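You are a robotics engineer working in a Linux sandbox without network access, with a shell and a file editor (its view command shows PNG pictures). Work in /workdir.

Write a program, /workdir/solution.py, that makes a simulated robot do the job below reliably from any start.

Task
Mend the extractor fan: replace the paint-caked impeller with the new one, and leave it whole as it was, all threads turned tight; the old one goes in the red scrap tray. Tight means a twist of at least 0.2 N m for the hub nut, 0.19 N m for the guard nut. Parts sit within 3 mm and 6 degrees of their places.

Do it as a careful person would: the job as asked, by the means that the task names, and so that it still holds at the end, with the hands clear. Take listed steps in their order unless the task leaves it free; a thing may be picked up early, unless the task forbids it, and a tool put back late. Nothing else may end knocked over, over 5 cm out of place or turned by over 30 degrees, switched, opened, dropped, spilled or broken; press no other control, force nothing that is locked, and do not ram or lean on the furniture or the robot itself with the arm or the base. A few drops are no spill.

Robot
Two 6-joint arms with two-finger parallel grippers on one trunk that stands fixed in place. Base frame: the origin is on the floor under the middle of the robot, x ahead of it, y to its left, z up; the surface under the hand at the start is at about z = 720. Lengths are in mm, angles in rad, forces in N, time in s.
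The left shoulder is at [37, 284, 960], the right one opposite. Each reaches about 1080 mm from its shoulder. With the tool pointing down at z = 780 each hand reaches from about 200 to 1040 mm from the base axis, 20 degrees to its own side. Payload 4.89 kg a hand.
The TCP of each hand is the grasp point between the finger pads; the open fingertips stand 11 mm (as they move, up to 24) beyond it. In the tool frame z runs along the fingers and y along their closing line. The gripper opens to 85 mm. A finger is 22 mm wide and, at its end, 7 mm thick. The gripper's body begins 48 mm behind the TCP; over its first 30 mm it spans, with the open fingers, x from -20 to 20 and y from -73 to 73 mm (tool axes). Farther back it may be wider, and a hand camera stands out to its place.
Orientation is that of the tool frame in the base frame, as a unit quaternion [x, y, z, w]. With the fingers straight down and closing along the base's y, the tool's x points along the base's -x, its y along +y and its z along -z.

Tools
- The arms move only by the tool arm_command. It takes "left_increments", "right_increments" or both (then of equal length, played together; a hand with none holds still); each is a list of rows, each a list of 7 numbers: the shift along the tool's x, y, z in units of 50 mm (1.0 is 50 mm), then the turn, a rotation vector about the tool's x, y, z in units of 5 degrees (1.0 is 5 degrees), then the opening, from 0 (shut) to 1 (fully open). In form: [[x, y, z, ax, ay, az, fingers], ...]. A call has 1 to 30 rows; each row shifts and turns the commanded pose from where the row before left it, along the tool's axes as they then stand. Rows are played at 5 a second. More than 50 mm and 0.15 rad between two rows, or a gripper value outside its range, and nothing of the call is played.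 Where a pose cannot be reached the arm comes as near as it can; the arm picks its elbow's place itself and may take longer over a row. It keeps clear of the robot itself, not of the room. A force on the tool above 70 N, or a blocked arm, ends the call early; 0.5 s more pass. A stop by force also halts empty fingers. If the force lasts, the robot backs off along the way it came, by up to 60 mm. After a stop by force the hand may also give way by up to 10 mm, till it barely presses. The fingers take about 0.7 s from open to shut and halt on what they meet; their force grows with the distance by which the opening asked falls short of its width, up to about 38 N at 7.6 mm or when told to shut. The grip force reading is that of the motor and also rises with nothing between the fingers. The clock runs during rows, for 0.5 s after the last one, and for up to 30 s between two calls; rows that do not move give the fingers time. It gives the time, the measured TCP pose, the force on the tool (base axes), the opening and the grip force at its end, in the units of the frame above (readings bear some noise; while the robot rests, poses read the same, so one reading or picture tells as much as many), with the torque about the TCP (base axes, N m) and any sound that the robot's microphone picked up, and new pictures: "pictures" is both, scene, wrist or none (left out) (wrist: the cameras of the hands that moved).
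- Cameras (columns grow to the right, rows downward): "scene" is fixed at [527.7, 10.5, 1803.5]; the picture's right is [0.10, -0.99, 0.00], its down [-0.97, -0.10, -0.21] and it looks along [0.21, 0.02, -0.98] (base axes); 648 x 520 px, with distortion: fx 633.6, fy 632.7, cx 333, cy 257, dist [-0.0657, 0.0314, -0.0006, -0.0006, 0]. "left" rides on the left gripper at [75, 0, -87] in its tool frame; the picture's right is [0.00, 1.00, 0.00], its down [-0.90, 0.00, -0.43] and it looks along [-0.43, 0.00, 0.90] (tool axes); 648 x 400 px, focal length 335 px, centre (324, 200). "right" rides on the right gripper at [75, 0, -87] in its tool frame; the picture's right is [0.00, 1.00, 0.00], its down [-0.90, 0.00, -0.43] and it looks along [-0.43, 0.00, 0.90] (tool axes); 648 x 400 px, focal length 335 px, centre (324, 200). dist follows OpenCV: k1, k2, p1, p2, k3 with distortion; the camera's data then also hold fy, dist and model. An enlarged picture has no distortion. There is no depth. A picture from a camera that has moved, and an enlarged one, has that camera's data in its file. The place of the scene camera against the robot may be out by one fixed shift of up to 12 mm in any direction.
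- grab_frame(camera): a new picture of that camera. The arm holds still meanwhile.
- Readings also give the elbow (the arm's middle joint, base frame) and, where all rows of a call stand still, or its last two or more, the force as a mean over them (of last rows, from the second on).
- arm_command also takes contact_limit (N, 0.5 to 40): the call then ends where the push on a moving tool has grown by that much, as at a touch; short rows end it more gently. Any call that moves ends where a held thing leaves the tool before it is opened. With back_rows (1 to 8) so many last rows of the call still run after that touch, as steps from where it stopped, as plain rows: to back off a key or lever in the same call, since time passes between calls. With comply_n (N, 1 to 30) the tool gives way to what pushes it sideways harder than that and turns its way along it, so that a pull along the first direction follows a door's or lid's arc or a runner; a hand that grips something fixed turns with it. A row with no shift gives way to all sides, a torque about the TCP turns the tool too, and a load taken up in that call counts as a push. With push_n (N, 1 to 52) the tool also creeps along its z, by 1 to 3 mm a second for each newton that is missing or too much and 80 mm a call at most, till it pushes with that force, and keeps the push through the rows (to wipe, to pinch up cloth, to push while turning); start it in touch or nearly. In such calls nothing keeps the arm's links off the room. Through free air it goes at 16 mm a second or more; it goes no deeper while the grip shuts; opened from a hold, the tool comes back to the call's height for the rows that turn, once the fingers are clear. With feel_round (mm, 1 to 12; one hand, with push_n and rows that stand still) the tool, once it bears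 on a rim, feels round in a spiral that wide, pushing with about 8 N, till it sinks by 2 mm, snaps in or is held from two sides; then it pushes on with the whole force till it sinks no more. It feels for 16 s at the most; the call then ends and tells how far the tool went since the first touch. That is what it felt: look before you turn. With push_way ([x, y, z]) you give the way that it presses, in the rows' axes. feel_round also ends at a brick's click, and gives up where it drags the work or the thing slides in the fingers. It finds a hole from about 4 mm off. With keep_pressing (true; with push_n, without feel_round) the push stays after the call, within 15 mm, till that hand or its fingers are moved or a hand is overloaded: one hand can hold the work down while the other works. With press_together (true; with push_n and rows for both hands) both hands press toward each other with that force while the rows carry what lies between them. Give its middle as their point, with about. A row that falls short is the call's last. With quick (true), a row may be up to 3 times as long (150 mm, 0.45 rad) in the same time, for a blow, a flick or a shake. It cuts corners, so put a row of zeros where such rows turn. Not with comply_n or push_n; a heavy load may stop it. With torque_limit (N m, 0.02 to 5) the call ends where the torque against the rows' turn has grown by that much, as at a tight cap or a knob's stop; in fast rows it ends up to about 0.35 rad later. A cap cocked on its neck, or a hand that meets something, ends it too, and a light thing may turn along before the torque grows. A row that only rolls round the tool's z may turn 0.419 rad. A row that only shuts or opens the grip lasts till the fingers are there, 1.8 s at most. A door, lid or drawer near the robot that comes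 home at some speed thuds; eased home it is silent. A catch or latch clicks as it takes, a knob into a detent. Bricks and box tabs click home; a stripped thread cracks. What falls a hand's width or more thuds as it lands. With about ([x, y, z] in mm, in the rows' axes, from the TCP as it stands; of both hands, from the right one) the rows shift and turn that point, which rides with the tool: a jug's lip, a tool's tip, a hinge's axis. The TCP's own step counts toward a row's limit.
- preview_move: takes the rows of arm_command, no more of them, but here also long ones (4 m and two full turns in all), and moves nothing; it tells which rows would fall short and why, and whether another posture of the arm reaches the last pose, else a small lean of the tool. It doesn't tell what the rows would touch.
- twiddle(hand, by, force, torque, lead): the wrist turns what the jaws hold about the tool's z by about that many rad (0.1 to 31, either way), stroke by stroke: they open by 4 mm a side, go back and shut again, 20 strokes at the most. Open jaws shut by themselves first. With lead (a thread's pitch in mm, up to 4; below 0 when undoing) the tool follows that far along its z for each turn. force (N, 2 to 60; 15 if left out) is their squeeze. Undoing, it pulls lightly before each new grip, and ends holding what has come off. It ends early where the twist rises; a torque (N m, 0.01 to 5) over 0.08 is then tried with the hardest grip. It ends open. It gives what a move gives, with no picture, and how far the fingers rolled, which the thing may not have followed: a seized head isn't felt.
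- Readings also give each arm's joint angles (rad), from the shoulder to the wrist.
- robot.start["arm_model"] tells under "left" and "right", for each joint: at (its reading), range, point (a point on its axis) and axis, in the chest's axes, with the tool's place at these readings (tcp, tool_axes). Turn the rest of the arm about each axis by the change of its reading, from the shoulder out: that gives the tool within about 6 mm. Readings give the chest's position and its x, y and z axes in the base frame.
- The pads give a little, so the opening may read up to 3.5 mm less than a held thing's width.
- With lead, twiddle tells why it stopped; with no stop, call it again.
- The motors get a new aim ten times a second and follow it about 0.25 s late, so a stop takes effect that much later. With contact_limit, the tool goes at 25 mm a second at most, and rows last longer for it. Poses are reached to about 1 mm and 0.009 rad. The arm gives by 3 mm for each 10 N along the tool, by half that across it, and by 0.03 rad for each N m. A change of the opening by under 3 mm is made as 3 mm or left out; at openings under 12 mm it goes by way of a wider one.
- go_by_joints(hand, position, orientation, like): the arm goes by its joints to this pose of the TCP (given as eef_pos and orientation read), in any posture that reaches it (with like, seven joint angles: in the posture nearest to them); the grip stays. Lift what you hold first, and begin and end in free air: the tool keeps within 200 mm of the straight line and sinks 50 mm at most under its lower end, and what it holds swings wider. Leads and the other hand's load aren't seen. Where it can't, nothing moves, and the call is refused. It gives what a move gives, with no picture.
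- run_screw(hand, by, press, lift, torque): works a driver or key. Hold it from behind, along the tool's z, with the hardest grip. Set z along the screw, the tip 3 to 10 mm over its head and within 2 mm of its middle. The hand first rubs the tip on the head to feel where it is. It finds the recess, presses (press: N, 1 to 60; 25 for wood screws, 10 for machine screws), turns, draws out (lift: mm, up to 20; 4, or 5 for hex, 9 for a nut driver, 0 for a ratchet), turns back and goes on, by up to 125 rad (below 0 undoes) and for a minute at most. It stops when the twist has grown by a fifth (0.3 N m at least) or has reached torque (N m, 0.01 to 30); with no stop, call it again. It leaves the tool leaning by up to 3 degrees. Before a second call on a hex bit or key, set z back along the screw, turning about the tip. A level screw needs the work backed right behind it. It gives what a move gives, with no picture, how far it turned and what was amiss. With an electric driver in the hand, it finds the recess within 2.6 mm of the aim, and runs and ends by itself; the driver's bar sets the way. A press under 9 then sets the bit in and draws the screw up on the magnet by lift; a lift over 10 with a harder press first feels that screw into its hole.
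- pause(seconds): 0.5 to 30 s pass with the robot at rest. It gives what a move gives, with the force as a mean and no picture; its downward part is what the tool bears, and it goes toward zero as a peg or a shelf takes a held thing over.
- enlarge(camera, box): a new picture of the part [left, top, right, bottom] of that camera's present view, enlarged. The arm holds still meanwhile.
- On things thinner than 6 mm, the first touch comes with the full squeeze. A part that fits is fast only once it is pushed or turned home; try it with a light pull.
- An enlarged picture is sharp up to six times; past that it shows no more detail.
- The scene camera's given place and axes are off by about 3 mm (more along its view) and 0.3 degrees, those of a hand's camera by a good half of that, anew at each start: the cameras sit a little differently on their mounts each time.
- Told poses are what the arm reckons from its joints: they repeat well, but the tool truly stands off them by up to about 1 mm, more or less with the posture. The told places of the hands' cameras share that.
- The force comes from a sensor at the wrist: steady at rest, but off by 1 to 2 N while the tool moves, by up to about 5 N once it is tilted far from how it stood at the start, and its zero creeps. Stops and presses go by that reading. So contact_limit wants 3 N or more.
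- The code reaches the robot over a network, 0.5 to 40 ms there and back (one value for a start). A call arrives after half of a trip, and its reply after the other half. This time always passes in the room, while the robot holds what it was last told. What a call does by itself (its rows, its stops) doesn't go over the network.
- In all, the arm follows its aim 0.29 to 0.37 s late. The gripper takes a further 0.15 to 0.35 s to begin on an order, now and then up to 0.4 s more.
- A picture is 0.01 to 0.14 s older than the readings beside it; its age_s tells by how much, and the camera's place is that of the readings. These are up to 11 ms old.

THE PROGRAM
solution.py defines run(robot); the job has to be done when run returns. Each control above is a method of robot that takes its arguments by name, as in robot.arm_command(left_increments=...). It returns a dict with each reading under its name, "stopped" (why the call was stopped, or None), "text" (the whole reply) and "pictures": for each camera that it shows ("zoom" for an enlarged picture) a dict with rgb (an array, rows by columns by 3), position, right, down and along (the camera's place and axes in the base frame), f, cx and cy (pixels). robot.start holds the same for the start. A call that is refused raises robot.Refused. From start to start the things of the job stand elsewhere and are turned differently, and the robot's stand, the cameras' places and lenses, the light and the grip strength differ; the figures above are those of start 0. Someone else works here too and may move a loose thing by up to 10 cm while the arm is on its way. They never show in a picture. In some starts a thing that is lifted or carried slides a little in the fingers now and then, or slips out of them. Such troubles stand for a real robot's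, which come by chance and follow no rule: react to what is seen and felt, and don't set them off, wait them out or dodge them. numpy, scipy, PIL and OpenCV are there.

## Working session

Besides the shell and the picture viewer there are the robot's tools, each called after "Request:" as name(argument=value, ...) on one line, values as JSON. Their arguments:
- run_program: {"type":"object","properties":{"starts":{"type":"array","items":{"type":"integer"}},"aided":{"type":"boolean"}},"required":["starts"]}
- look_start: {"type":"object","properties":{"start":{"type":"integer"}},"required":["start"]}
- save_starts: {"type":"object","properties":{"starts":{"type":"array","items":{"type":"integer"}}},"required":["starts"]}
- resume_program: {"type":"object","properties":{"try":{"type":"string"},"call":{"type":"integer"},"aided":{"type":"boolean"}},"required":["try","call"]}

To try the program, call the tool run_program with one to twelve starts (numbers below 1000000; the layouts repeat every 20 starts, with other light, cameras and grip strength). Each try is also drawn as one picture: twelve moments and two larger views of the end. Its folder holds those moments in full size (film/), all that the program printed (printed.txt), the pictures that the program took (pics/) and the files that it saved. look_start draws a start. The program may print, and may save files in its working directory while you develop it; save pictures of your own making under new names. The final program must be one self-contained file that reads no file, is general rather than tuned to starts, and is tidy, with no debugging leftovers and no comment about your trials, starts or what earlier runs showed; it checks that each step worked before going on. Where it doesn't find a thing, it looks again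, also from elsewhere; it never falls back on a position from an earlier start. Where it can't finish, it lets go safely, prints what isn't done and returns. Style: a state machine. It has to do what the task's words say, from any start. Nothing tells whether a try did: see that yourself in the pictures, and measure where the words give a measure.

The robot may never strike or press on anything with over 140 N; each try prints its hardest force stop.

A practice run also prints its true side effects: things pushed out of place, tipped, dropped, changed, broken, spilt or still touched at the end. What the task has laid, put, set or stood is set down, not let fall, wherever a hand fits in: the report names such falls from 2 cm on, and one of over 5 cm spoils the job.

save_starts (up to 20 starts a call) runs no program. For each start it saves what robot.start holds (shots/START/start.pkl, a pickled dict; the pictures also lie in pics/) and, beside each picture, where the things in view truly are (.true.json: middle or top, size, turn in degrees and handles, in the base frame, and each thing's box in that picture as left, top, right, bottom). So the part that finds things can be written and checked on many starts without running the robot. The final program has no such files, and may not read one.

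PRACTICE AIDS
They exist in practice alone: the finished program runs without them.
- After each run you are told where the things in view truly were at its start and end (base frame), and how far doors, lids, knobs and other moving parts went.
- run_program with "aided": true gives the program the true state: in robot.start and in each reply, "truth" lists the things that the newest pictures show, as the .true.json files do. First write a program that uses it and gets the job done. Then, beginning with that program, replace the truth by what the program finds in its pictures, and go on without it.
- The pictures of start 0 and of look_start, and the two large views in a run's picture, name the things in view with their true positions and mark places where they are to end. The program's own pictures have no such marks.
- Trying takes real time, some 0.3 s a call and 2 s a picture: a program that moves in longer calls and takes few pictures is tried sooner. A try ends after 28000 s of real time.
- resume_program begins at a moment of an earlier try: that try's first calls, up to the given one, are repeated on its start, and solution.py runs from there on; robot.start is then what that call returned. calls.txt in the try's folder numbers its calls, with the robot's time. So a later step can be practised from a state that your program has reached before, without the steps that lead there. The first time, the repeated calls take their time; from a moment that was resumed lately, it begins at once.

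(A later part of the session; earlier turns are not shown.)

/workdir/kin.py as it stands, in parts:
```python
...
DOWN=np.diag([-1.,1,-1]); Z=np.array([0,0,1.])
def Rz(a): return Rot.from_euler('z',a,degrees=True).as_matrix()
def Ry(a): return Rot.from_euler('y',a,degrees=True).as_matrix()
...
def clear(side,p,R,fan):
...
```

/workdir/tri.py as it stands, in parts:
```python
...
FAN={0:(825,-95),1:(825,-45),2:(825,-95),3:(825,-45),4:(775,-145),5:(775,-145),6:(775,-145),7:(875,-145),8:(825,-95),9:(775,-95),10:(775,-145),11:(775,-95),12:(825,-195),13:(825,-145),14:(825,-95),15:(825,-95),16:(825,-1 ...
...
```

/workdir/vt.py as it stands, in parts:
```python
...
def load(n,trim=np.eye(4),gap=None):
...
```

```bash
cd /workdir && cat runs/010_start4/printed.txt | cut -c1-220 | head -70; echo; cat runs/016_start4/printed.txt | cut -c1-220 | head -60
```

```text
go t=590.3/40 p [655.4, 25.9, 799.2] rv [-0.11 -0.11 -0.23] F [-0.7, 0.5, 0.4] T [-0.04, -0.11, 0.01] gap 46.8 gf 0.1 j6 0.466 stop 
fine t=591.2/40 p [656.6, 25.8, 764.1] rv [-0.11 -0.11  0.34] F [-0.3, 0.0, 0.4] T [0.0, -0.06, 0.0] gap 46.8 gf 0.0 j6 0.456 stop 
fine t=592.1/41 p [655.5, 25.4, 763.9] rv [ 0.34  0.11 -0.23] F [-0.4, 0.4, 0.3] T [-0.04, -0.09, 0.01] gap 46.8 gf 0.0 j6 0.463 stop 
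fine t=593.0/41 p [656.5, 25.6, 763.9] rv [-0.11 -0.11  0.34] F [-0.7, -0.1, 0.6] T [0.04, -0.11, 0.02] gap 46.8 gf 0.0 j6 0.456 stop 
grip t=595.0/43 p [656.5, 25.7, 764.1] rv [-0.23  0.34  0.34] F [-0.2, 0.0, 0.7] T [0.05, -0.11, 0.01] gap 38.1 gf 40.1 j6 0.456 stop 
go t=596.3/44 p [655.3, 25.2, 859.6] rv [-0.11  0.23  0.34] F [-0.6, 0.2, -0.9] T [-0.03, -0.09, -0.01] gap 38.1 gf 39.4 j6 0.456 stop 
go t=598.2/45 p [774.4, -146.1, 860.9] rv [-0.11 -0.34 -0.11] F [-0.7, 0.4, 0.0] T [-0.05, -0.13, 0.02] gap 38.1 gf 40.0 j6 0.194 stop 
fine t=599.1/46 p [775.9, -144.1, 829.4] rv [ 0.11  0.46 -0.11] F [-0.5, 0.5, 0.0] T [-0.07, -0.11, 0.01] gap 38.1 gf 40.4 j6 0.194 stop 
fine t=600.0/47 p [776.5, -145.0, 830.5] rv [-0.23 -0.34 -0.23] F [-0.5, 0.3, -0.2] T [-0.03, -0.1, 0.0] gap 38.1 gf 40.2 j6 0.195 stop 
fine t=600.9/47 p [776.5, -145.1, 830.3] rv [ 0.23 -0.11  0.34] F [-0.5, 0.3, -0.5] T [-0.03, -0.09, 0.0] gap 38.1 gf 39.8 j6 0.183 stop 
      T paint-caked impeller [776.0, -149.0, 806.0] -90.0 0 [794.0, 818.0]
go t=605.9/51 p [775.8, -145.1, 792.3] rv [ 0.23 -0.11  0.34] F [-0.3, 0.4, 1.1] T [-0.04, -0.1, 0.0] gap 38.1 gf 40.4 j6 0.183 stop stopped in row 22 (right hand): the force on the tool changed by as mu
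      T paint-caked impeller [776.0, -149.0, 768.0] -90.0 0 [756.0, 780.0]
feel t=611.0/56 p [774.5, -145.4, 792.4] rv [ 0.46 -0.69  0.46] F [0.8, 1.0, 0.8] T [-0.02, -0.08, 0.01] gap 38.1 gf 39.7 j6 0.182 stop stopped in row 10 (right hand): it sank and bears again, or is held fr
     ['the right tool went since the first touch: [-1.3, -0.4, 0.1]']
      T paint-caked impeller [775.0, -149.0, 768.0] -90.0 0 [755.0, 781.0]
grip t=612.3/57 p [774.5, -145.4, 792.3] rv [ 0.46 -0.69  0.46] F [-0.4, 0.1, 0.3] T [-0.01, -0.08, 0.01] gap 46.8 gf 0.0 j6 0.182 stop 
      T paint-caked impeller [775.0, -149.0, 768.0] -90.0 0 [756.0, 780.0]
go t=613.4/58 p [774.4, -145.4, 869.5] rv [ 0.11 -0.11 -0.11] F [-0.3, 0.4, -0.1] T [-0.07, -0.04, -0.03] gap 46.8 gf 0.0 j6 0.192 stop 
go t=614.9/59 p [650.5, -145.4, 870.7] rv [ 0.11 -0.23 -0.11] F [0.2, 0.5, 0.1] T [-0.05, 0.01, -0.01] gap 38.7 gf 0.0 j6 0.23 stop 
go t=616.2/59 p [649.4, -145.1, 774.8] rv [ 0.11  0.   -0.11] F [-0.2, 0.4, 0.8] T [-0.05, -0.05, 0.01] gap 38.7 gf 0.1 j6 0.23 stop 
fine t=617.1/60 p [650.1, -144.8, 756.4] rv [-0.34 -0.11  0.34] F [-0.1, -0.1, 0.2] T [0.03, -0.04, 0.01] gap 38.7 gf 0.0 j6 0.225 stop 
fine t=618.0/60 p [650.1, -144.7, 757.6] rv [ 0.11  0.11 -0.23] F [-0.6, 0.2, 0.2] T [-0.03, -0.09, 0.0] gap 38.7 gf 0.1 j6 0.232 stop 
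fine t=618.9/61 p [650.3, -145.8, 756.9] rv [ 0.11  0.11 -0.23] F [-0.8, 0.4, -0.1] T [-0.06, -0.12, 0.0] gap 38.7 gf 0.0 j6 0.23 stop 
grip t=620.4/62 p [650.3, -145.8, 756.7] rv [0.11 0.11 0.34] F [-0.6, 0.2, 0.1] T [-0.03, -0.1, 0.0] gap 26.1 gf 41.2 j6 0.222 stop 
go t=621.7/63 p [648.7, -144.9, 859.7] rv [0.11 0.11 0.34] F [-0.8, 0.2, -0.4] T [-0.02, -0.14, -0.02] gap 26.1 gf 40.9 j6 0.223 stop 
go t=623.2/64 p [775.8, -144.9, 860.2] rv [-0.23 -0.23 -0.23] F [-0.8, 0.4, -0.5] T [-0.06, -0.15, 0.0] gap 26.1 gf 40.7 j6 0.195 stop 
go t=627.9/68 p [775.7, -144.6, 859.9] rv [  0.     0.   154.82] F [-0.7, 0.4, -0.4] T [-0.05, -0.15, -0.01] gap 26.1 gf 40.4 j6 -2.512 stop 
fine t=628.9/69 p [776.0, -145.9, 823.0] rv [  0.16   0.   155.04] F [-0.5, 0.5, 0.1] T [-0.04, -0.1, 0.02] gap 26.1 gf 41.0 j6 -2.517 stop 
fine t=629.8/70 p [776.6, -144.3, 821.3] rv [  0.16   0.   155.29] F [-0.1, -0.1, -0.1] T [0.05, -0.06, 0.02] gap 26.1 gf 41.0 j6 -2.519 stop 
fine t=630.7/71 p [775.9, -145.7, 822.3] rv [  0.16   0.   154.82] F [-0.4, 0.4, -0.1] T [-0.03, -0.08, 0.0] gap 26.1 gf 41.5 j6 -2.512 stop 
      T hub nut [777.0, -146.0, 802.0] -48.0 0 [794.0, 810.0]
go t=632.9/73 p [775.7, -144.8, 815.8] rv [  0.16   0.   154.82] F [-0.7, 0.2, -0.5] T [-0.06, -0.05, 0.0] gap 26.1 gf 41.2 j6 -2.51 stop stopped in row 9 (right hand): the force on the tool changed by as muc
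      T hub nut [776.0, -145.0, 795.0] -48.0 0 [787.0, 803.0]
feel t=638.0/79 p [774.7, -145.2, 814.3] rv [ -0.48  -0.63 154.82] F [-0.1, 0.9, 0.6] T [-0.03, -0.07, 0.01] gap 26.1 gf 40.4 j6 -2.513 stop stopped in row 5 (right hand): it sank and bears again, or is held fro
     ['the right tool went since the first touch: [-0.8, -0.6, 0.1]']
      T hub nut [775.0, -145.0, 794.0] -48.0 1 [786.0, 802.0]
turn t=641.9/87 p [775.5, -144.9, 813.4] rv [   0.49   -0.   -159.85] F [-2.3, 0.9, 5.3] T [-0.22, -0.08, 0.04] gap 26.1 gf 40.9 j6 2.983 stop 
      T hub nut [776.0, -145.0, 793.0] -2.0 0 [785.0, 801.0]
pull t=642.8/88 p [775.4, -144.9, 813.4] rv [   0.49   -0.   -160.08] F [-0.6, 0.1, 2.6] T [-0.03, -0.03, 0.0] gap 26.1 gf 40.4 j6 2.985 stop 
unpull t=643.7/89 p [775.4, -144.9, 813.4] rv [   0.49   -0.   -160.08] F [-1.8, 0.0, 6.2] T [-0.08, -0.02, -0.01] gap 26.1 gf 40.8 j6 2.985 stop 
back t=648.2/92 p [774.7, -145.3, 810.2] rv [ -0.16  -0.63 154.93] F [-0.1, 0.3, -0.5] T [-0.01, -0.04, 0.0] gap 38.1 gf 0.1 j6 -2.515 stop 
grip t=649.5/94 p [774.9, -145.0, 810.4] rv [ -0.32  -0.63 154.93] F [1.0, 1.5, -0.1] T [0.01, -0.06, -0.03] gap 25.5 gf 40.9 j6 -2.515 stop 
turn t=653.4/102 p [775.0, -144.9, 809.7] rv [   0.49    0.16 -159.96] F [0.7, 1.3, -0.1] T [-0.27, 0.04, 0.03] gap 25.5 gf 40.6 j6 2.983 stop 
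      T hub nut [775.0, -145.0, 792.0] 43.0 0 [784.0, 800.0]
back t=657.5/105 p [774.9, -145.1, 809.5] rv [ -0.32  -0.63 154.93] F [-0.3, 0.1, -0.2] T [-0.03, -0.06, 0.0] gap 38.7 gf 0.1 j6 -2.513 stop 
grip t=659.0/107 p [775.1, -144.9, 809.7] rv [ -0.48  -0.63 154.93] F [0.4, 0.7, 0.2] T [0.0, -0.08, -0.02] gap 25.5 gf 40.4 j6 -2.515 stop 
turn t=664.5/118 p [775.1, -145.1, 808.6] rv [   0.49    0.16 -160.19] F [-0.1, 0.1, 2.9] T [-0.13, 0.0, 0.03] gap 25.5 gf 40.7 j6 2.988 stop 
      T hub nut [775.0, -145.0, 791.0] 87.0 0 [783.0, 799.0]
back t=668.6/121 p [774.8, -145.3, 808.2] rv [ -0.16  -0.63 154.71] F [-0.5, -0.2, -0.2] T [0.04, -0.08, 0.01] gap 38.7 gf 0.1 j6 -2.512 stop 
grip t=669.9/122 p [774.8, -145.0, 808.2] rv [ -0.16  -0.63 154.82] F [0.1, 0.9, -0.2] T [0.05, -0.07, 0.0] gap 25.5 gf 41.2 j6 -2.512 stop 
turn t=673.4/128 p [774.9, -145.3, 807.2] rv [   0.33    0.16 -160.3 ] F [-0.5, 1.5, 2.9] T [-0.31, -0.01, 0.03] gap 25.5 gf 40.8 j6 2.988 stop 
      T hub nut [775.0, -145.0, 790.0] 132.0 0 [782.0, 798.0]
back t=677.7/131 p [774.7, -145.4, 806.7] rv [ -0.32  -0.95 154.82] F [-0.6, 0.0, -0.2] T [0.0, -0.08, 0.01] gap 38.7 gf 0.1 j6 -2.513 stop 
grip t=679.0/132 p [774.9, -145.2, 806.7] rv [ -0.16  -0.95 154.93] F [1.0, 2.3, -0.2] T [0.01, -0.05, 0.01] gap 25.5 gf 41.0 j6 -2.515 stop 
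turn t=682.5/139 p [774.8, -145.2, 805.9] rv [   0.49   -0.   -160.08] F [0.6, 0.3, 1.9] T [-0.22, 0.01, 0.01] gap 25.5 gf 41.0 j6 2.985 stop 
      T hub nut [775.0, -145.0, 790.0] 177.0 0 [782.0, 798.0]
back t=686.6/141 p [774.6, -145.1, 805.2] rv [  0.    -0.63 154.82] F [-0.5, 0.3, -0.1] T [-0.01, -0.09, 0.0] gap 38.7 gf 0.1 j6 -2.513 stop 
grip t=688.1/143 p [774.7, -145.0, 805.3] rv [ -0.48  -0.95 154.82] F [0.4, 1.3, -0.1] T [-0.01, -0.07, 0.0] gap 25.5 gf 41.1 j6 -2.513 stop 
turn t=692.4/150 p [774.7, -145.2, 804.1] rv [   0.49   -0.16 -160.08] F [-0.8, 1.1, 2.4] T [-0.23, -0.13, 0.03] gap 25.5 gf 40.9 j6 2.985 stop 
      T hub nut [775.0, -145.0, 789.0] -138.0 0 [781.0, 797.0]
back t=696.5/153 p [774.7, -145.2, 803.6] rv [ -0.16  -0.48 154.82] F [-0.3, -0.2, -0.1] T [0.03, -0.07, 0.0] gap 38.7 gf 0.0 j6 -2.513 stop 
grip t=698.0/154 p [774.7, -145.0, 803.8] rv [ -0.16  -0.48 154.93] F [0.0, 0.6, 0.2] T [0.02, -0.09, 0.0] gap 25.5 gf 40.5 j6 -2.513 stop 
turn t=699.6/157 p [775.1, -144.8, 803.7] rv [-0.12 -0.24 69.06] F [-1.2, 0.6, 0.4] T [0.08, -0.15, 0.02] gap 25.5 gf 40.7 j6 -1.014 stop stopped in row 6 (right hand): the torque grew by the amount asked; th
      T hub nut [775.0, -145.0, 788.0] 137.0 0 [780.0, 796.0]
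clock: 699.6
left_eef_pos: [520.3, 209.0, 1077.8]
left_orientation: [0.0, 1.0, 0.0, 0.0]
left_contact_force: [-0.8, 0.0, -0.2]
left_wrist_torque: [-0.01, -0.13, -0.01]

long [-0.3  0.4 -0.4] [-0.11  0.11  0.  ]
wait [-0.4  0.2 -0.2] [0. 0. 0.]
z3 a0 1 [-0.3  0.3 -0.4] [0. 0. 0.]
z3 a0 -1 [-0.4  0.2 -0.3] [0. 0. 0.]
z3 a0 1 [-0.3 -0.1 -0.5] [0. 0. 0.]
z3 a0 -1 [-0.5  0.3 -0.3] [0. 0. 0.]
z3 a0 1 [-0.2  0.3 -0.3] [0. 0. 0.]
z3 a0 -1 [-0.4  0.3 -0.3] [0. 0. 0.]
z3 a1.5 1 [-0.5  0.3 -0.4] [0.   0.   0.01]
z3 a1.5 -1 [-0.5  0.2 -0.3] [0. 0. 0.]
z3 a1.5 1 [-0.3  0.4 -0.4] [0.   0.   0.01]
z3 a1.5 -1 [-0.6  0.4 -0.6] [0. 0. 0.]
z3 a1.5 1 [-0.4  0.3 -0.7] [0.   0.   0.01]
z3 a1.5 -1 [-0.4  0.4 -0.5] [0. 0. 0.]
z10 a0 1 [-0.2  0.4 -0.1] [0. 0. 0.]
z10 a0 -1 [-0.4  0.4 -0.4] [0. 0. 0.]
z10 a0 1 [-0.4  0.5  0. ] [0. 0. 0.]
z10 a0 -1 [-0.7  0.4 -0.4] [0. 0. 0.]
z10 a0 1 [-0.3  0.3 -0.2] [0. 0. 0.]
z10 a0 -1 [-0.6  0.6 -0.4] [0. 0. 0.]
z10 a5 1 [-0.1  0.2 -0.2] [0.   0.   0.07]
z10 a5 -1 [-0.6  0.2 -0.4] [0.   0.   0.11]
z10 a5 1 [-0.2  0.2 -0.6] [ 0.    0.   -0.16]
z10 a5 -1 [-0.3  0.2 -0.1] [0. 0. 0.]
z10 a5 1 [-0.1  0.2 -0.3] [0.   0.   0.07]
z10 a5 -1 [-0.1  0.2 -0.1] [0. 0. 0.]
z1.6 a0.8 1 [-0.4  0.1 -0.3] [ 0.  0. -0.]
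z1.6 a0.8 -1 [-0.4  0.3 -0.1] [0. 0. 0.]
z1.6 a0.8 1 [-0.5  0.6 -0.2] [ 0.  0. -0.]
z1.6 a0.8 -1 [-0.4  0.5 -0.1] [0. 0. 0.]
z1.6 a0.8 1 [-0.3  0.5 -0.4] [ 0.  0. -0.]
z1.6 a0.8 -1 [-0.5  0.5 -0.1] [-0.   -0.11  0.  ]
z30 a0 1 [-0.2  0.5 -0.3] [0. 0. 0.]
z30 a0 -1 [-1.  -0.4 -0.4] [-0.   -0.11  0.  ]
z30 a0 1 [-0.5  0.2 -0.3] [0. 0. 0.]
z30 a0 -1 [-0.9 -0.3 -0.5] [-0.   -0.11  0.  ]
z30 a0 1 [-0.6 -0.  -0.4] [0. 0. 0.]
z30 a0 -1 [-0.7 -0.2 -0.4] [-0.   -0.11  0.  ]
z0 a8 1 [-0.6 -0.1 -0.3] [0.  0.  0.2]
z0 a8 -1 [-0.7 -0.1 -0.4] [0. 0. 0.]
z0 a8 1 [-0.7 -0.1 -0.4] [ 0.    0.   -0.26]
z0 a8 -1 [-0.7 -0.1 -0.4] [0. 0. 0.]
z0 a8 1 [-0.7 -0.1 -0.4] [ 0.    0.   -0.15]
z0 a8 -1 [-0.8 -0.  -0.4] [0. 0. 0.]
jog [-0.41 -0.31 -0.62] [ 0.23 -0.11  0.  ]
jog [-0.63  0.14 -0.49] [-0. -0.  0.]
jog [ 0.14 -0.07 -0.24] [-0.11  0.11 -0.11]
jog [ 0.26  0.06 -0.47] [ 0.11 -0.11 -0.11]
jog [-0.97  0.3  -0.71] [ 0.11 -0.   -0.11]
jog [-0.18 -0.15 -0.23] [-0.23  0.11  0.  ]
jogw [ 0.26 -0.17 -0.27] [-0.23  0.11  0.  ]
jogw [-0.6  -0.07 -0.29] [-0.23 -0.    0.11]
jogw [-0.36 -0.1  -0.02] [-0.    0.11  0.23]
jogw [-0.34  0.04 -0.04] [0.11 0.23 0.11]
```

```bash
cd /workdir && python3 - <<'E'
from kin import *
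print([(i,FAN[i],round(np.hypot(FAN[i][0]-60,FAN[i][1]+86+420))) for i in range(20)])
import pickle
s=pickle.load(open('shots/0/start.pkl','rb'))
print(s.keys()); print({k:(v if k!='rgb' else v.shape) for k,v in s['pictures']['left'].items()})
for az,le in [(35,42)]:
    R=Rz(az-180)@Ry(le)@DOWN
    f=FAN[0]
    for z in (770,800,830,860,900):
        print('z',z,'  y_rel 200 250 300 346 400 450 500 540')
        for xr in (-290,-200,-150,-100,-50,0,78,178):
            print('    ',xr,[min((clear('left',[f[0]+xr,f[1]+yr,z],R,f)[0] or 999)-10 for f in set(FAN.values())) for yr in (200,250,300,346,400,450,500,540)])
E
grep -h "j6" runs/018_start2[12]/printed.txt | grep "^l" | cut -c1-200 | head -30; head -c 1500 runs/018_start21/calls.txt
```

```text
[(0, (825, -95), 868), (1, (825, -45), 893), (2, (825, -95), 868), (3, (825, -45), 893), (4, (775, -145), 801), (5, (775, -145), 801), (6, (775, -145), 801), (7, (875, -145), 891), (8, (825, -95), 868), (9, (775, -95), 825), (10, (775, -145), 801), (11, (775, -95), 825), (12, (825, -195), 826), (13, (825, -145), 846), (14, (825, -95), 868), (15, (825, -95), 868), (16, (825, -145), 846), (17, (825, -195), 826), (18, (775, -145), 801), (19, (775, -145), 801)]
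dict_keys(['stopped', 'text', 'clock', 'left_eef_pos', 'left_orientation', 'left_contact_force', 'left_wrist_torque', 'left_finger_gap', 'left_grasp_force', 'left_joint angles', 'left_elbow', 'right_eef_pos', 'right_orientation', 'right_contact_force', 'right_wrist_torque', 'right_finger_gap', 'right_grasp_force', 'right_joint angles', 'right_elbow', 'chest position', 'chest axes', 'pictures', 'arm_model'])
{'position': array([ 505.6,  197.8, 1076.5]), 'right': array([-9.0e-04,  1.0e+00, -1.4e-03]), 'down': array([0.9025, 0.0015, 0.4308]), 'along': array([ 4.308e-01, -9.000e-04, -9.025e-01]), 'f': 335.2, 'cx': 324.0, 'cy': 200.0, 'age_s': 0.096, 'rgb': (400, 648, 3)}
z 770   y_rel 200 250 300 346 400 450 500 540
     -290 [314, 296, 284, 256, 230, 214, 207, 207]
     -200 [268, 247, 232, 222, 192, 173, 165, 162]
     -150 [242, 221, 204, 193, 184, 164, 134, 115]
     -100 [219, 195, 175, 162, 155, 135, 95, 70]
     -50 [197, 171, 149, 133, 123, 113, 67, 32]
     0 [178, 150, 125, 107, 93, 92, 50, 11]
     78 [153, 124, 97, 74, 56, 51, 48, 8]
     178 [141, 108, 78, 54, 31, 22, -17, -34]
z 800   y_rel 200 250 300 346 400 450 500 540
     -290 [304, 284, 267, 237, 209, 192, 184, 184]
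     -200 [258, 233, 216, 200, 167, 146, 136, 136]
     -150 [237, 208, 188, 177, 158, 136, 126, 115]
     -100 [216, 189, 164, 150, 145, 135, 95, 70]
     -50 [194, 167, 143, 126, 115, 113, 67, 32]
     0 [174, 146, 120, 99, 84, 82, 50, 11]
     78 [150, 120, 91, 66, 44, 38, 43, 8]
     178 [133, 101, 70, 43, 17, 6, -17, -34]
z 830   y_rel 200 250 300 346 400 450 500 540
     -290 [295, 274, 252, 221, 191, 172, 164, 163]
     -200 [247, 220, 203, 181, 144, 120, 109, 108]
     -150 [225, 195, 172, 161, 134, 108, 96, 96]
     -100 [208, 174, 146, 130, 124, 107, 89, 66]
     -50 [190, 159, 127, 106, 95, 100, 67, 32]
     0 [171, 140, 111, 89, 71, 70, 50, 11]
     78 [147, 115, 84, 58, 32, 24, 28, 8]
     178 [127, 95, 64, 35, 4, -11, -17, -34]
z 860   y_rel 200 250 300 346 400 450 500 540
     -290 [289, 267, 239, 207, 175, 154, 145, 145]
     -200 [239, 211, 192, 164, 124, 95, 82, 82]
     -150 [216, 184, 160, 147, 112, 81, 66, 66]
     -100 [198, 161, 132, 113, 107, 81, 63, 50]
     -50 [187, 146, 111, 86, 72, 77, 55, 21]
     0 [168, 136, 100, 70, 48, 49, 50, 11]
     78 [143, 111, 78, 48, 19, 7, 12, 8]
     178 [124, 92, 60, 30, -6, -30, -28, -34]
z 900   y_rel 200 250 300 346 400 450 500 540
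     -290 [285, 262, 227, 193, 158, 136, 126, 126]
     -200 [233, 204, 183, 147, 102, 67, 50, 50]
     -150 [209, 175, 149, 135, 88, 49, 27, 26]
     -100 [190, 151, 119, 98, 87, 48, 26, 14]
     -50 [178, 135, 95, 66, 49, 48, 25, 2]
     0 [168, 128, 83, 47, 17, 16, 25, -2]
     78 [141, 109, 74, 40, 2, -19, -14, -8]
     178 [122, 92, 58, 22, -17, -45, -50, -48]
l move t=2.0/1 [ 449.2  179.7 1076.5] e [-0.8 -0.3 -0.6] [ 0.1 -0.1  0. ] F [-0.4, 0.6, -1.0] Tz -0.01 gap 85.3 0.1 j6 0.258 
l move t=11.9/11 [499.8 230.2 900.2] e [-0.2  0.2  0.2] [-0.2 -0.1  0.1] F [-2.4, -1.3, 0.0] Tz -0.03 gap 85.3 0.0 j6 -2.255 
l move t=13.3/13 [625.3 244.8 899.6] e [ 0.3 -0.2 -0.4] [-0.   0.1  0.3] F [-2.6, -1.6, 0.5] Tz -0.02 gap 85.3 0.2 j6 -2.372 
l move t=14.9/15 [784.8 225.  850.4] e [-0.2 -0.   0.4] [-0.1  0.   0.2] F [-2.5, -1.4, 0.3] Tz -0.03 gap 85.3 0.0 j6 -2.403 
l move t=16.6/17 [624.6 245.1 860.7] e [-0.4  0.1  0.7] [ 0.  -0.2 -0.1] F [-1.4, -1.8, -0.1] Tz 0.05 gap 85.3 0.0 j6 -2.379 
l move t=17.6/17 [676.7 226.  837.4] e [-0.2 -0.3  0.4] [0.2 0.  0.1] F [-2.7, -1.8, -0.1] Tz -0.03 gap 59.0 0.0 j6 -2.368 
l move t=18.6/20 [709.4 248.8 792.6] e [-0.3 -0.4  0.6] [ 0.  -0.2 -0.1] F [-2.3, -1.6, 0.2] Tz 0.0 gap 59.0 0.1 j6 -2.421 
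l move t=20.2/21 [709.7 249.  767.5] e [ 0.  -0.2  0.5] [ 0.  -0.2 -0.1] F [-2.4, -1.4, 0.4] Tz -0.02 gap 59.0 0.1 j6 -2.421 
l grip t=22.6/23 [709.6 249.  767.5] e [-0.1 -0.2  0.5] [ 0.  -0.2 -0.1] F [-2.9, -1.8, 0.6] Tz -0.02 gap 36.0 43.0 j6 -2.423 
l move t=23.8/26 [709.5 249.1 785.7] e [-0.2 -0.1  0.7] [ 0.  -0.2 -0.1] F [-2.6, -1.9, -0.5] Tz -0.01 gap 36.0 42.7 j6 -2.423 
l move t=26.4/29 [573.2  13.6 785.7] e [-0.1 -0.2  0.7] [ 0.1 -0.1  0. ] F [-1.9, -1.6, -0.3] Tz 0.01 gap 36.0 43.0 j6 -1.922 
l move t=27.2/31 [573.   13.7 769.6] e [-0.3 -0.1  0.6] [ 0.  -0.2 -0.1] F [-2.0, -1.6, -0.4] Tz 0.01 gap 36.0 42.6 j6 -1.922 
l move t=29.2/33 [573.9  12.8 759.4] e [ 0.6 -1.   0. ] [ 0.  -0.2 -0.1] F [-2.5, -1.7, 1.3] Tz 0.0 gap 36.0 42.5 j6 -1.923 stopped in row 7 (left hand): the force on the tool changed 
l grip t=30.4/35 [573.9  12.8 759.5] e [ 0.6 -1.   0.1] [ 0.  -0.2 -0.1] F [-2.6, -1.6, 1.1] Tz -0.01 gap 55.4 0.0 j6 -1.923 
l move t=31.4/36 [573.4  13.4 809.6] e [ 0.1 -0.4  0.2] [-0.1 -0.2 -0. ] F [-2.1, -1.6, -0.2] Tz -0.01 gap 55.4 0.0 j6 -1.923 
l move t=33.5/37 [479.6 249.6 880.3] e [-0.4 -0.4  0.3] [-0.2 -0.2 -0.2] F [-2.4, -1.9, 0.6] Tz 0.0 gap 55.4 0.1 j6 -2.292 
l move t=57.1/61 [541.  -10.7 828.6] e [ 0.1 -1.  -0.4] [ 0.1 -0.3 -0.1] F [-2.0, -1.7, -0.4] Tz 0.01 gap 59.8 0.0 j6 -1.847 
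l move t=58.1/63 [573.7  12.5 784. ] e [ 0.1 -0.8  0. ] [ 0.  -0.2 -0.1] F [-2.3, -2.0, 0.4] Tz 0.02 gap 59.8 0.1 j6 -1.922 
l move t=59.7/64 [573.8  12.4 758.8] e [ 0.2 -0.9 -0.2] [-0.  -0.2  0. ] F [-1.6, -1.2, 0.0] Tz 0.01 gap 59.8 0.1 j6 -1.922 
l grip t=61.7/66 [573.9  12.4 759. ] e [ 0.3 -0.9  0. ] [ 0.  -0.3  0. ] F [-1.6, -0.6, 0.3] Tz -0.01 gap 36.0 42.2 j6 -1.922 
l move t=62.8/68 [573.9  12.5 779. ] e [ 0.3 -0.8  0. ] [-0.1 -0.2 -0. ] F [-2.1, -1.8, -0.8] Tz 0.01 gap 36.0 41.9 j6 -1.922 
l move t=64.8/70 [574.4 269.7 779.3] e [-0.6 -1.3  0.3] [-0.1 -0.2 -0. ] F [-3.1, -1.7, -0.5] Tz -0.03 gap 36.0 42.2 j6 -2.405 
l move t=66.2/72 [723.2 299.9 809.6] e [ 0.2 -1.1  0.6] [ 0.  -0.3  0. ] F [-2.1, -2.0, 0.0] Tz 0.02 gap 36.0 41.8 j6 -2.512 
l move t=68.0/75 [901.  298.  810.2] e [-0.3 -1.8  1.2] [-0.1 -0.2 -0. ] F [-2.6, -1.4, 0.3] Tz -0.03 gap 36.0 42.1 j6 -2.536 
l move t=69.0/77 [902.1 298.1 781. ] e [ 0.8 -1.7  0. ] [ 0.  -0.3  0. ] F [-2.2, -1.3, -0.2] Tz -0.01 gap 36.0 41.7 j6 -2.536 
l move t=71.2/79 [902.1 298.  771.3] e [ 0.8 -1.8  0. ] [ 0.  -0.3  0. ] F [-2.9, -1.8, 0.7] Tz -0.01 gap 36.0 41.8 j6 -2.536 stopped in row 8 (left hand): the force on the tool changed 
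l grip t=72.4/80 [902.1 298.  771.3] e [ 0.8 -1.8  0. ] [ 0.  -0.3  0. ] F [-2.9, -1.9, 0.1] Tz 0.01 gap 55.4 0.0 j6 -2.536 
l move t=73.4/81 [901.3 298.9 820.5] e [ 0.  -0.9 -0.8] [-0.1 -0.2 -0. ] F [-2.2, -2.1, 0.0] Tz 0.03 gap 55.4 0.1 j6 -2.536 
l move t=76.2/84 [499.9 228.3 848.7] e [-0.1 -1.7 -1.3] [-0.  -0.4 -0. ] F [-1.4, -1.0, 0.1] Tz 0.01 gap 55.4 0.1 j6 -2.257 
l move t=1.5/1 [449.7 179.7 994.9] e [-0.3 -0.3 -0.4] [ 0.1 -0.1  0. ] F [-0.5, 0.0, 0.1] Tz -0.03 gap 85.1 0.0 j6 0.258 
1 2.0 s arm_command
2 3.6 s arm_command
3 3.6 s grab_frame
4 5.1 s arm_command
5 5.1 s grab_frame
6 5.1 s enlarge
7 5.1 s enlarge
8 7.5 s arm_command
9 11.9 s arm_command
10 13.3 s arm_command
11 13.3 s grab_frame
12 14.9 s arm_command
13 14.9 s grab_frame
14 16.6 s arm_command
15 17.6 s arm_command
16 17.6 s grab_frame
17 17.6 s enlarge
18 18.6 s arm_command
19 20.2 s arm_command
20 22.6 s arm_command
21 22.6 s grab_frame
22 23.8 s arm_command
23 23.8 s grab_frame
24 26.4 s arm_command
25 26.4 s grab_frame
26 27.2 s arm_command
27 29.2 s arm_command
28 30.4 s arm_command
29 31.4 s arm_command
30 33.5 s arm_command
31 36.7 s arm_command
32 36.7 s grab_frame
33 36.7 s enlarge
34 38.6 s arm_command
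35 40.2 s arm_command
36 41.6 s arm_command
37 41.6 s grab_frame
38 42.7 s arm_command
39 44.1 s arm_command
40 45.1 s arm_command
41 45.1 s grab_frame
42 46.1 s arm_command
43 47.5 s arm_command
44 47.5 s grab_frame
45 48.3 s arm_command
46 50.3 s arm_command
47 51.5 s arm_command
48 52.5 s arm_command
49 54.9 s arm_command
50 57.1 s arm_command
51 57.1 s grab_frame
52 57.1 s enlarge
53 58.1 s arm_command
54 59.7 s arm_command
55 61.7 s arm_command
56 61.7 s grab_frame
57 62.8 s arm_command
58 64.8 s arm_command
59 66.2 s arm_command
60 66.2 s grab_frame
61 68.0 s arm_command
62 68.0 s grab_frame
63 69.0 s arm_command
64 71.2 s arm_command
65 72.4 s arm_command
66 73.4 s arm_command
67 73.4 s grab_frame
68 76.2 s arm_command
```

```bash
cd /workdir && ls runs/018_start21/pics | head -50; du -sh runs/018_start21/pics runs; df -h /workdir | tail -1; cat runs/018_start21/pics/$(ls runs/018_start21/pics | grep json | sed -n 6p); tail -30 runs/018_start21/printed.txt | cut -c1-200 | tail -5; grep -h " F " runs/006_start4/printed.txt | cut -c1-180 | sed -n 1,24p
```

```text
000_left.json
000_left.png
000_right.json
000_right.png
000_scene.json
000_scene.png
003_right.json
003_right.png
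006_right.json
006_right.png
007_zoom.json
007_zoom.png
008_zoom.json
008_zoom.png
013_left.json
013_left.png
015_left.json
015_left.png
019_left.json
019_left.png
020_zoom.json
020_zoom.png
025_left.json
025_left.png
027_left.json
027_left.png
029_left.json
029_left.png
038_right.json
038_right.png
039_zoom.json
039_zoom.png
043_right.json
043_right.png
048_right.json
048_right.png
051_right.json
051_right.png
060_left.json
060_left.png
061_zoom.json
061_zoom.png
066_left.json
066_left.png
070_left.json
070_left.png
073_left.json
073_left.png
079_left.json
079_left.png
8.0M	runs/018_start21/pics
422M	runs
/dev/vda        252G  1.9G   80G   3% /
{"position": [739.0, -45.3, 1012.5], "right": [0.001, 1.0, -0.0019], "down": [0.9039, -0.0001, 0.4276], "along": [0.4276, -0.0021, -0.9039], "f": 1888.3, "cx": -456.3, "cy": 247.9, "age_s": 0.083}l move t=71.2/79 [902.1 298.  771.3] e [ 0.8 -1.8  0. ] [ 0.  -0.3  0. ] F [-2.9, -1.8, 0.7] Tz -0.01 gap 36.0 41.8 j6 -2.536 stopped in row 8 (left hand): the force on the tool changed 
        T new impeller (901.0, 299.0, 744.0, -172.0, 0)
l grip t=72.4/80 [902.1 298.  771.3] e [ 0.8 -1.8  0. ] [ 0.  -0.3  0. ] F [-2.9, -1.9, 0.1] Tz 0.01 gap 55.4 0.0 j6 -2.536 
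l move t=73.4/81 [901.3 298.9 820.5] e [ 0.  -0.9 -0.8] [-0.1 -0.2 -0. ] F [-2.2, -2.1, 0.0] Tz 0.03 gap 55.4 0.1 j6 -2.536 
l move t=76.2/84 [499.9 228.3 848.7] e [-0.1 -1.7 -1.3] [-0.  -0.4 -0. ] F [-1.4, -1.0, 0.1] Tz 0.01 gap 55.4 0.1 j6 -2.257 
go t=216.3 p [649.2, -84.7, 885.9] rv [ 0.11  0.11 -0.11] F [0.4, 0.5, -0.4] T [-0.06, 0.06, -0.01] gap 26.1 gf 40.9 j6 0.319 stop None
go t=218.0 p [650.2, -84.2, 768.0] rv [ 0.11  0.23 -0.11] F [0.1, 0.1, 0.0] T [0.0, 0.0, 0.01] gap 26.1 gf 40.7 j6 0.319 stop None
go t=220.1 p [650.9, -84.9, 758.2] rv [ 0.11  0.23 -0.11] F [0.2, 0.5, 0.4] T [-0.06, 0.0, 0.01] gap 26.1 gf 41.1 j6 0.318 stop stopped in row 8 (right hand): the force on the tool
grip t=221.4 p [650.9, -84.9, 758.2] rv [ 0.11  0.23 -0.11] F [0.2, 0.3, 0.1] T [-0.04, 0.02, 0.01] gap 42.9 gf 0.0 j6 0.318 stop None
go t=222.7 p [649.8, -85.4, 878.4] rv [ 0.11  0.11 -0.11] F [0.4, 0.0, -0.7] T [0.01, 0.03, -0.02] gap 42.9 gf 0.0 j6 0.318 stop None
go t=224.4 p [776.0, -230.3, 879.8] rv [ 0.11  0.34 -0.11] F [0.3, -0.1, 0.0] T [0.01, 0.03, -0.02] gap 42.9 gf 0.1 j6 0.077 stop None
go t=226.9 p [774.9, -231.3, 835.1] rv [-0.23 -0.46 -0.11] F [0.3, 0.4, 0.4] T [-0.05, 0.03, 0.03] gap 42.9 gf 0.0 j6 0.079 stop None
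twiddle t=298.0 p [774.5, -231.0, 838.8] rv [-1.6000e-01 -9.8000e-01  1.6007e+02] F [-0.4, 0.1, -0.2] T [-0.01, -0.08, -0.02] gap 38.7 gf 0.1 j6 -2.723 stop None
twiddle t=365.3 p [775.1, -230.8, 841.1] rv [6.5000e-01 1.6000e-01 1.6055e+02] F [-0.1, 0.0, 0.3] T [0.02, -0.05, -0.01] gap 38.7 gf 0.2 j6 -2.724 stop None
twiddle t=427.2 p [774.8, -231.2, 848.2] rv [  0.     0.33 160.55] F [-0.4, 0.2, -0.6] T [0.0, -0.1, 0.0] gap 26.1 gf 40.7 j6 -2.724 stop it has come off its thread and is still he
go t=428.5 p [774.6, -231.2, 877.8] rv [1.6000e-01 3.3000e-01 1.6055e+02] F [-0.1, 0.2, -0.5] T [-0.01, -0.04, -0.02] gap 26.1 gf 40.6 j6 -2.724 stop None
go t=433.4 p [650.4, -204.7, 878.2] rv [ 0.   -0.23  0.23] F [0.1, 0.3, -0.1] T [0.0, -0.03, 0.0] gap 26.1 gf 40.5 j6 0.131 stop None
go t=435.1 p [649.4, -205.0, 768.3] rv [ 0.    0.   -0.34] F [-0.3, 0.5, 0.4] T [-0.05, -0.06, 0.01] gap 26.1 gf 40.6 j6 0.14 stop None
go t=437.0 p [649.6, -204.9, 760.4] rv [ 0.    0.   -0.34] F [0.4, 0.0, 0.5] T [0.01, -0.02, 0.01] gap 26.1 gf 40.8 j6 0.14 stop stopped in row 7 (right hand): the force on the too
grip t=438.5 p [649.6, -204.9, 760.4] rv [ 0.    0.   -0.34] F [0.0, 0.0, 0.5] T [0.0, -0.04, 0.01] gap 42.9 gf 0.2 j6 0.14 stop None
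go t=439.8 p [650.0, -204.7, 880.5] rv [ 0.   -0.11 -0.34] F [-0.2, 0.4, 0.2] T [-0.04, -0.05, -0.03] gap 42.9 gf 0.1 j6 0.14 stop None
go t=441.3 p [763.9, -145.2, 902.6] rv [-0.11  0.11 -0.34] F [-0.6, 0.3, 0.0] T [-0.01, -0.14, 0.0] gap 42.9 gf 0.1 j6 0.199 stop None
go t=443.0 p [775.5, -145.5, 869.9] rv [0.   0.11 0.11] F [-0.4, 0.3, 0.1] T [-0.04, -0.09, 0.0] gap 59.7 gf 0.0 j6 0.19 stop None
go t=445.2 p [774.5, -144.9, 833.5] rv [0.   0.11 0.11] F [-0.2, 0.8, 0.4] T [-0.09, -0.05, 0.01] gap 59.7 gf 0.1 j6 0.19 stop None
grip t=447.4 p [774.5, -144.9, 833.7] rv [-0.11  0.11  0.11] F [-0.5, 0.6, 1.1] T [-0.13, 0.02, -0.01] gap 39.9 gf 40.9 j6 0.19 stop None
go t=449.9 p [775.2, -144.4, 874.6] rv [0.   0.11 0.11] F [-0.5, 0.4, -1.3] T [-0.03, -0.11, -0.01] gap 39.9 gf 40.6 j6 0.19 stop None
go t=452.0 p [775.3, -375.1, 873.5] rv [ 0.46 -0.23  0.11] F [-0.3, 0.6, -0.8] T [-0.07, -0.06, -0.01] gap 39.9 gf 40.8 j6 -0.131 stop None
go t=453.9 p [774.9, -375.3, 768.9] rv [-0.11  0.23  0.11] F [-0.2, 0.4, -0.1] T [-0.05, -0.04, 0.02] gap 39.9 gf 41.0 j6 -0.127 stop None
go t=455.8 p [774.9, -375.0, 759.7] rv [-0.11  0.23  0.11] F [-0.4, 0.3, 0.1] T [0.01, -0.09, 0.02] gap 39.9 gf 40.9 j6 -0.127 stop stopped in row 7 (right hand): the force on the 
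```

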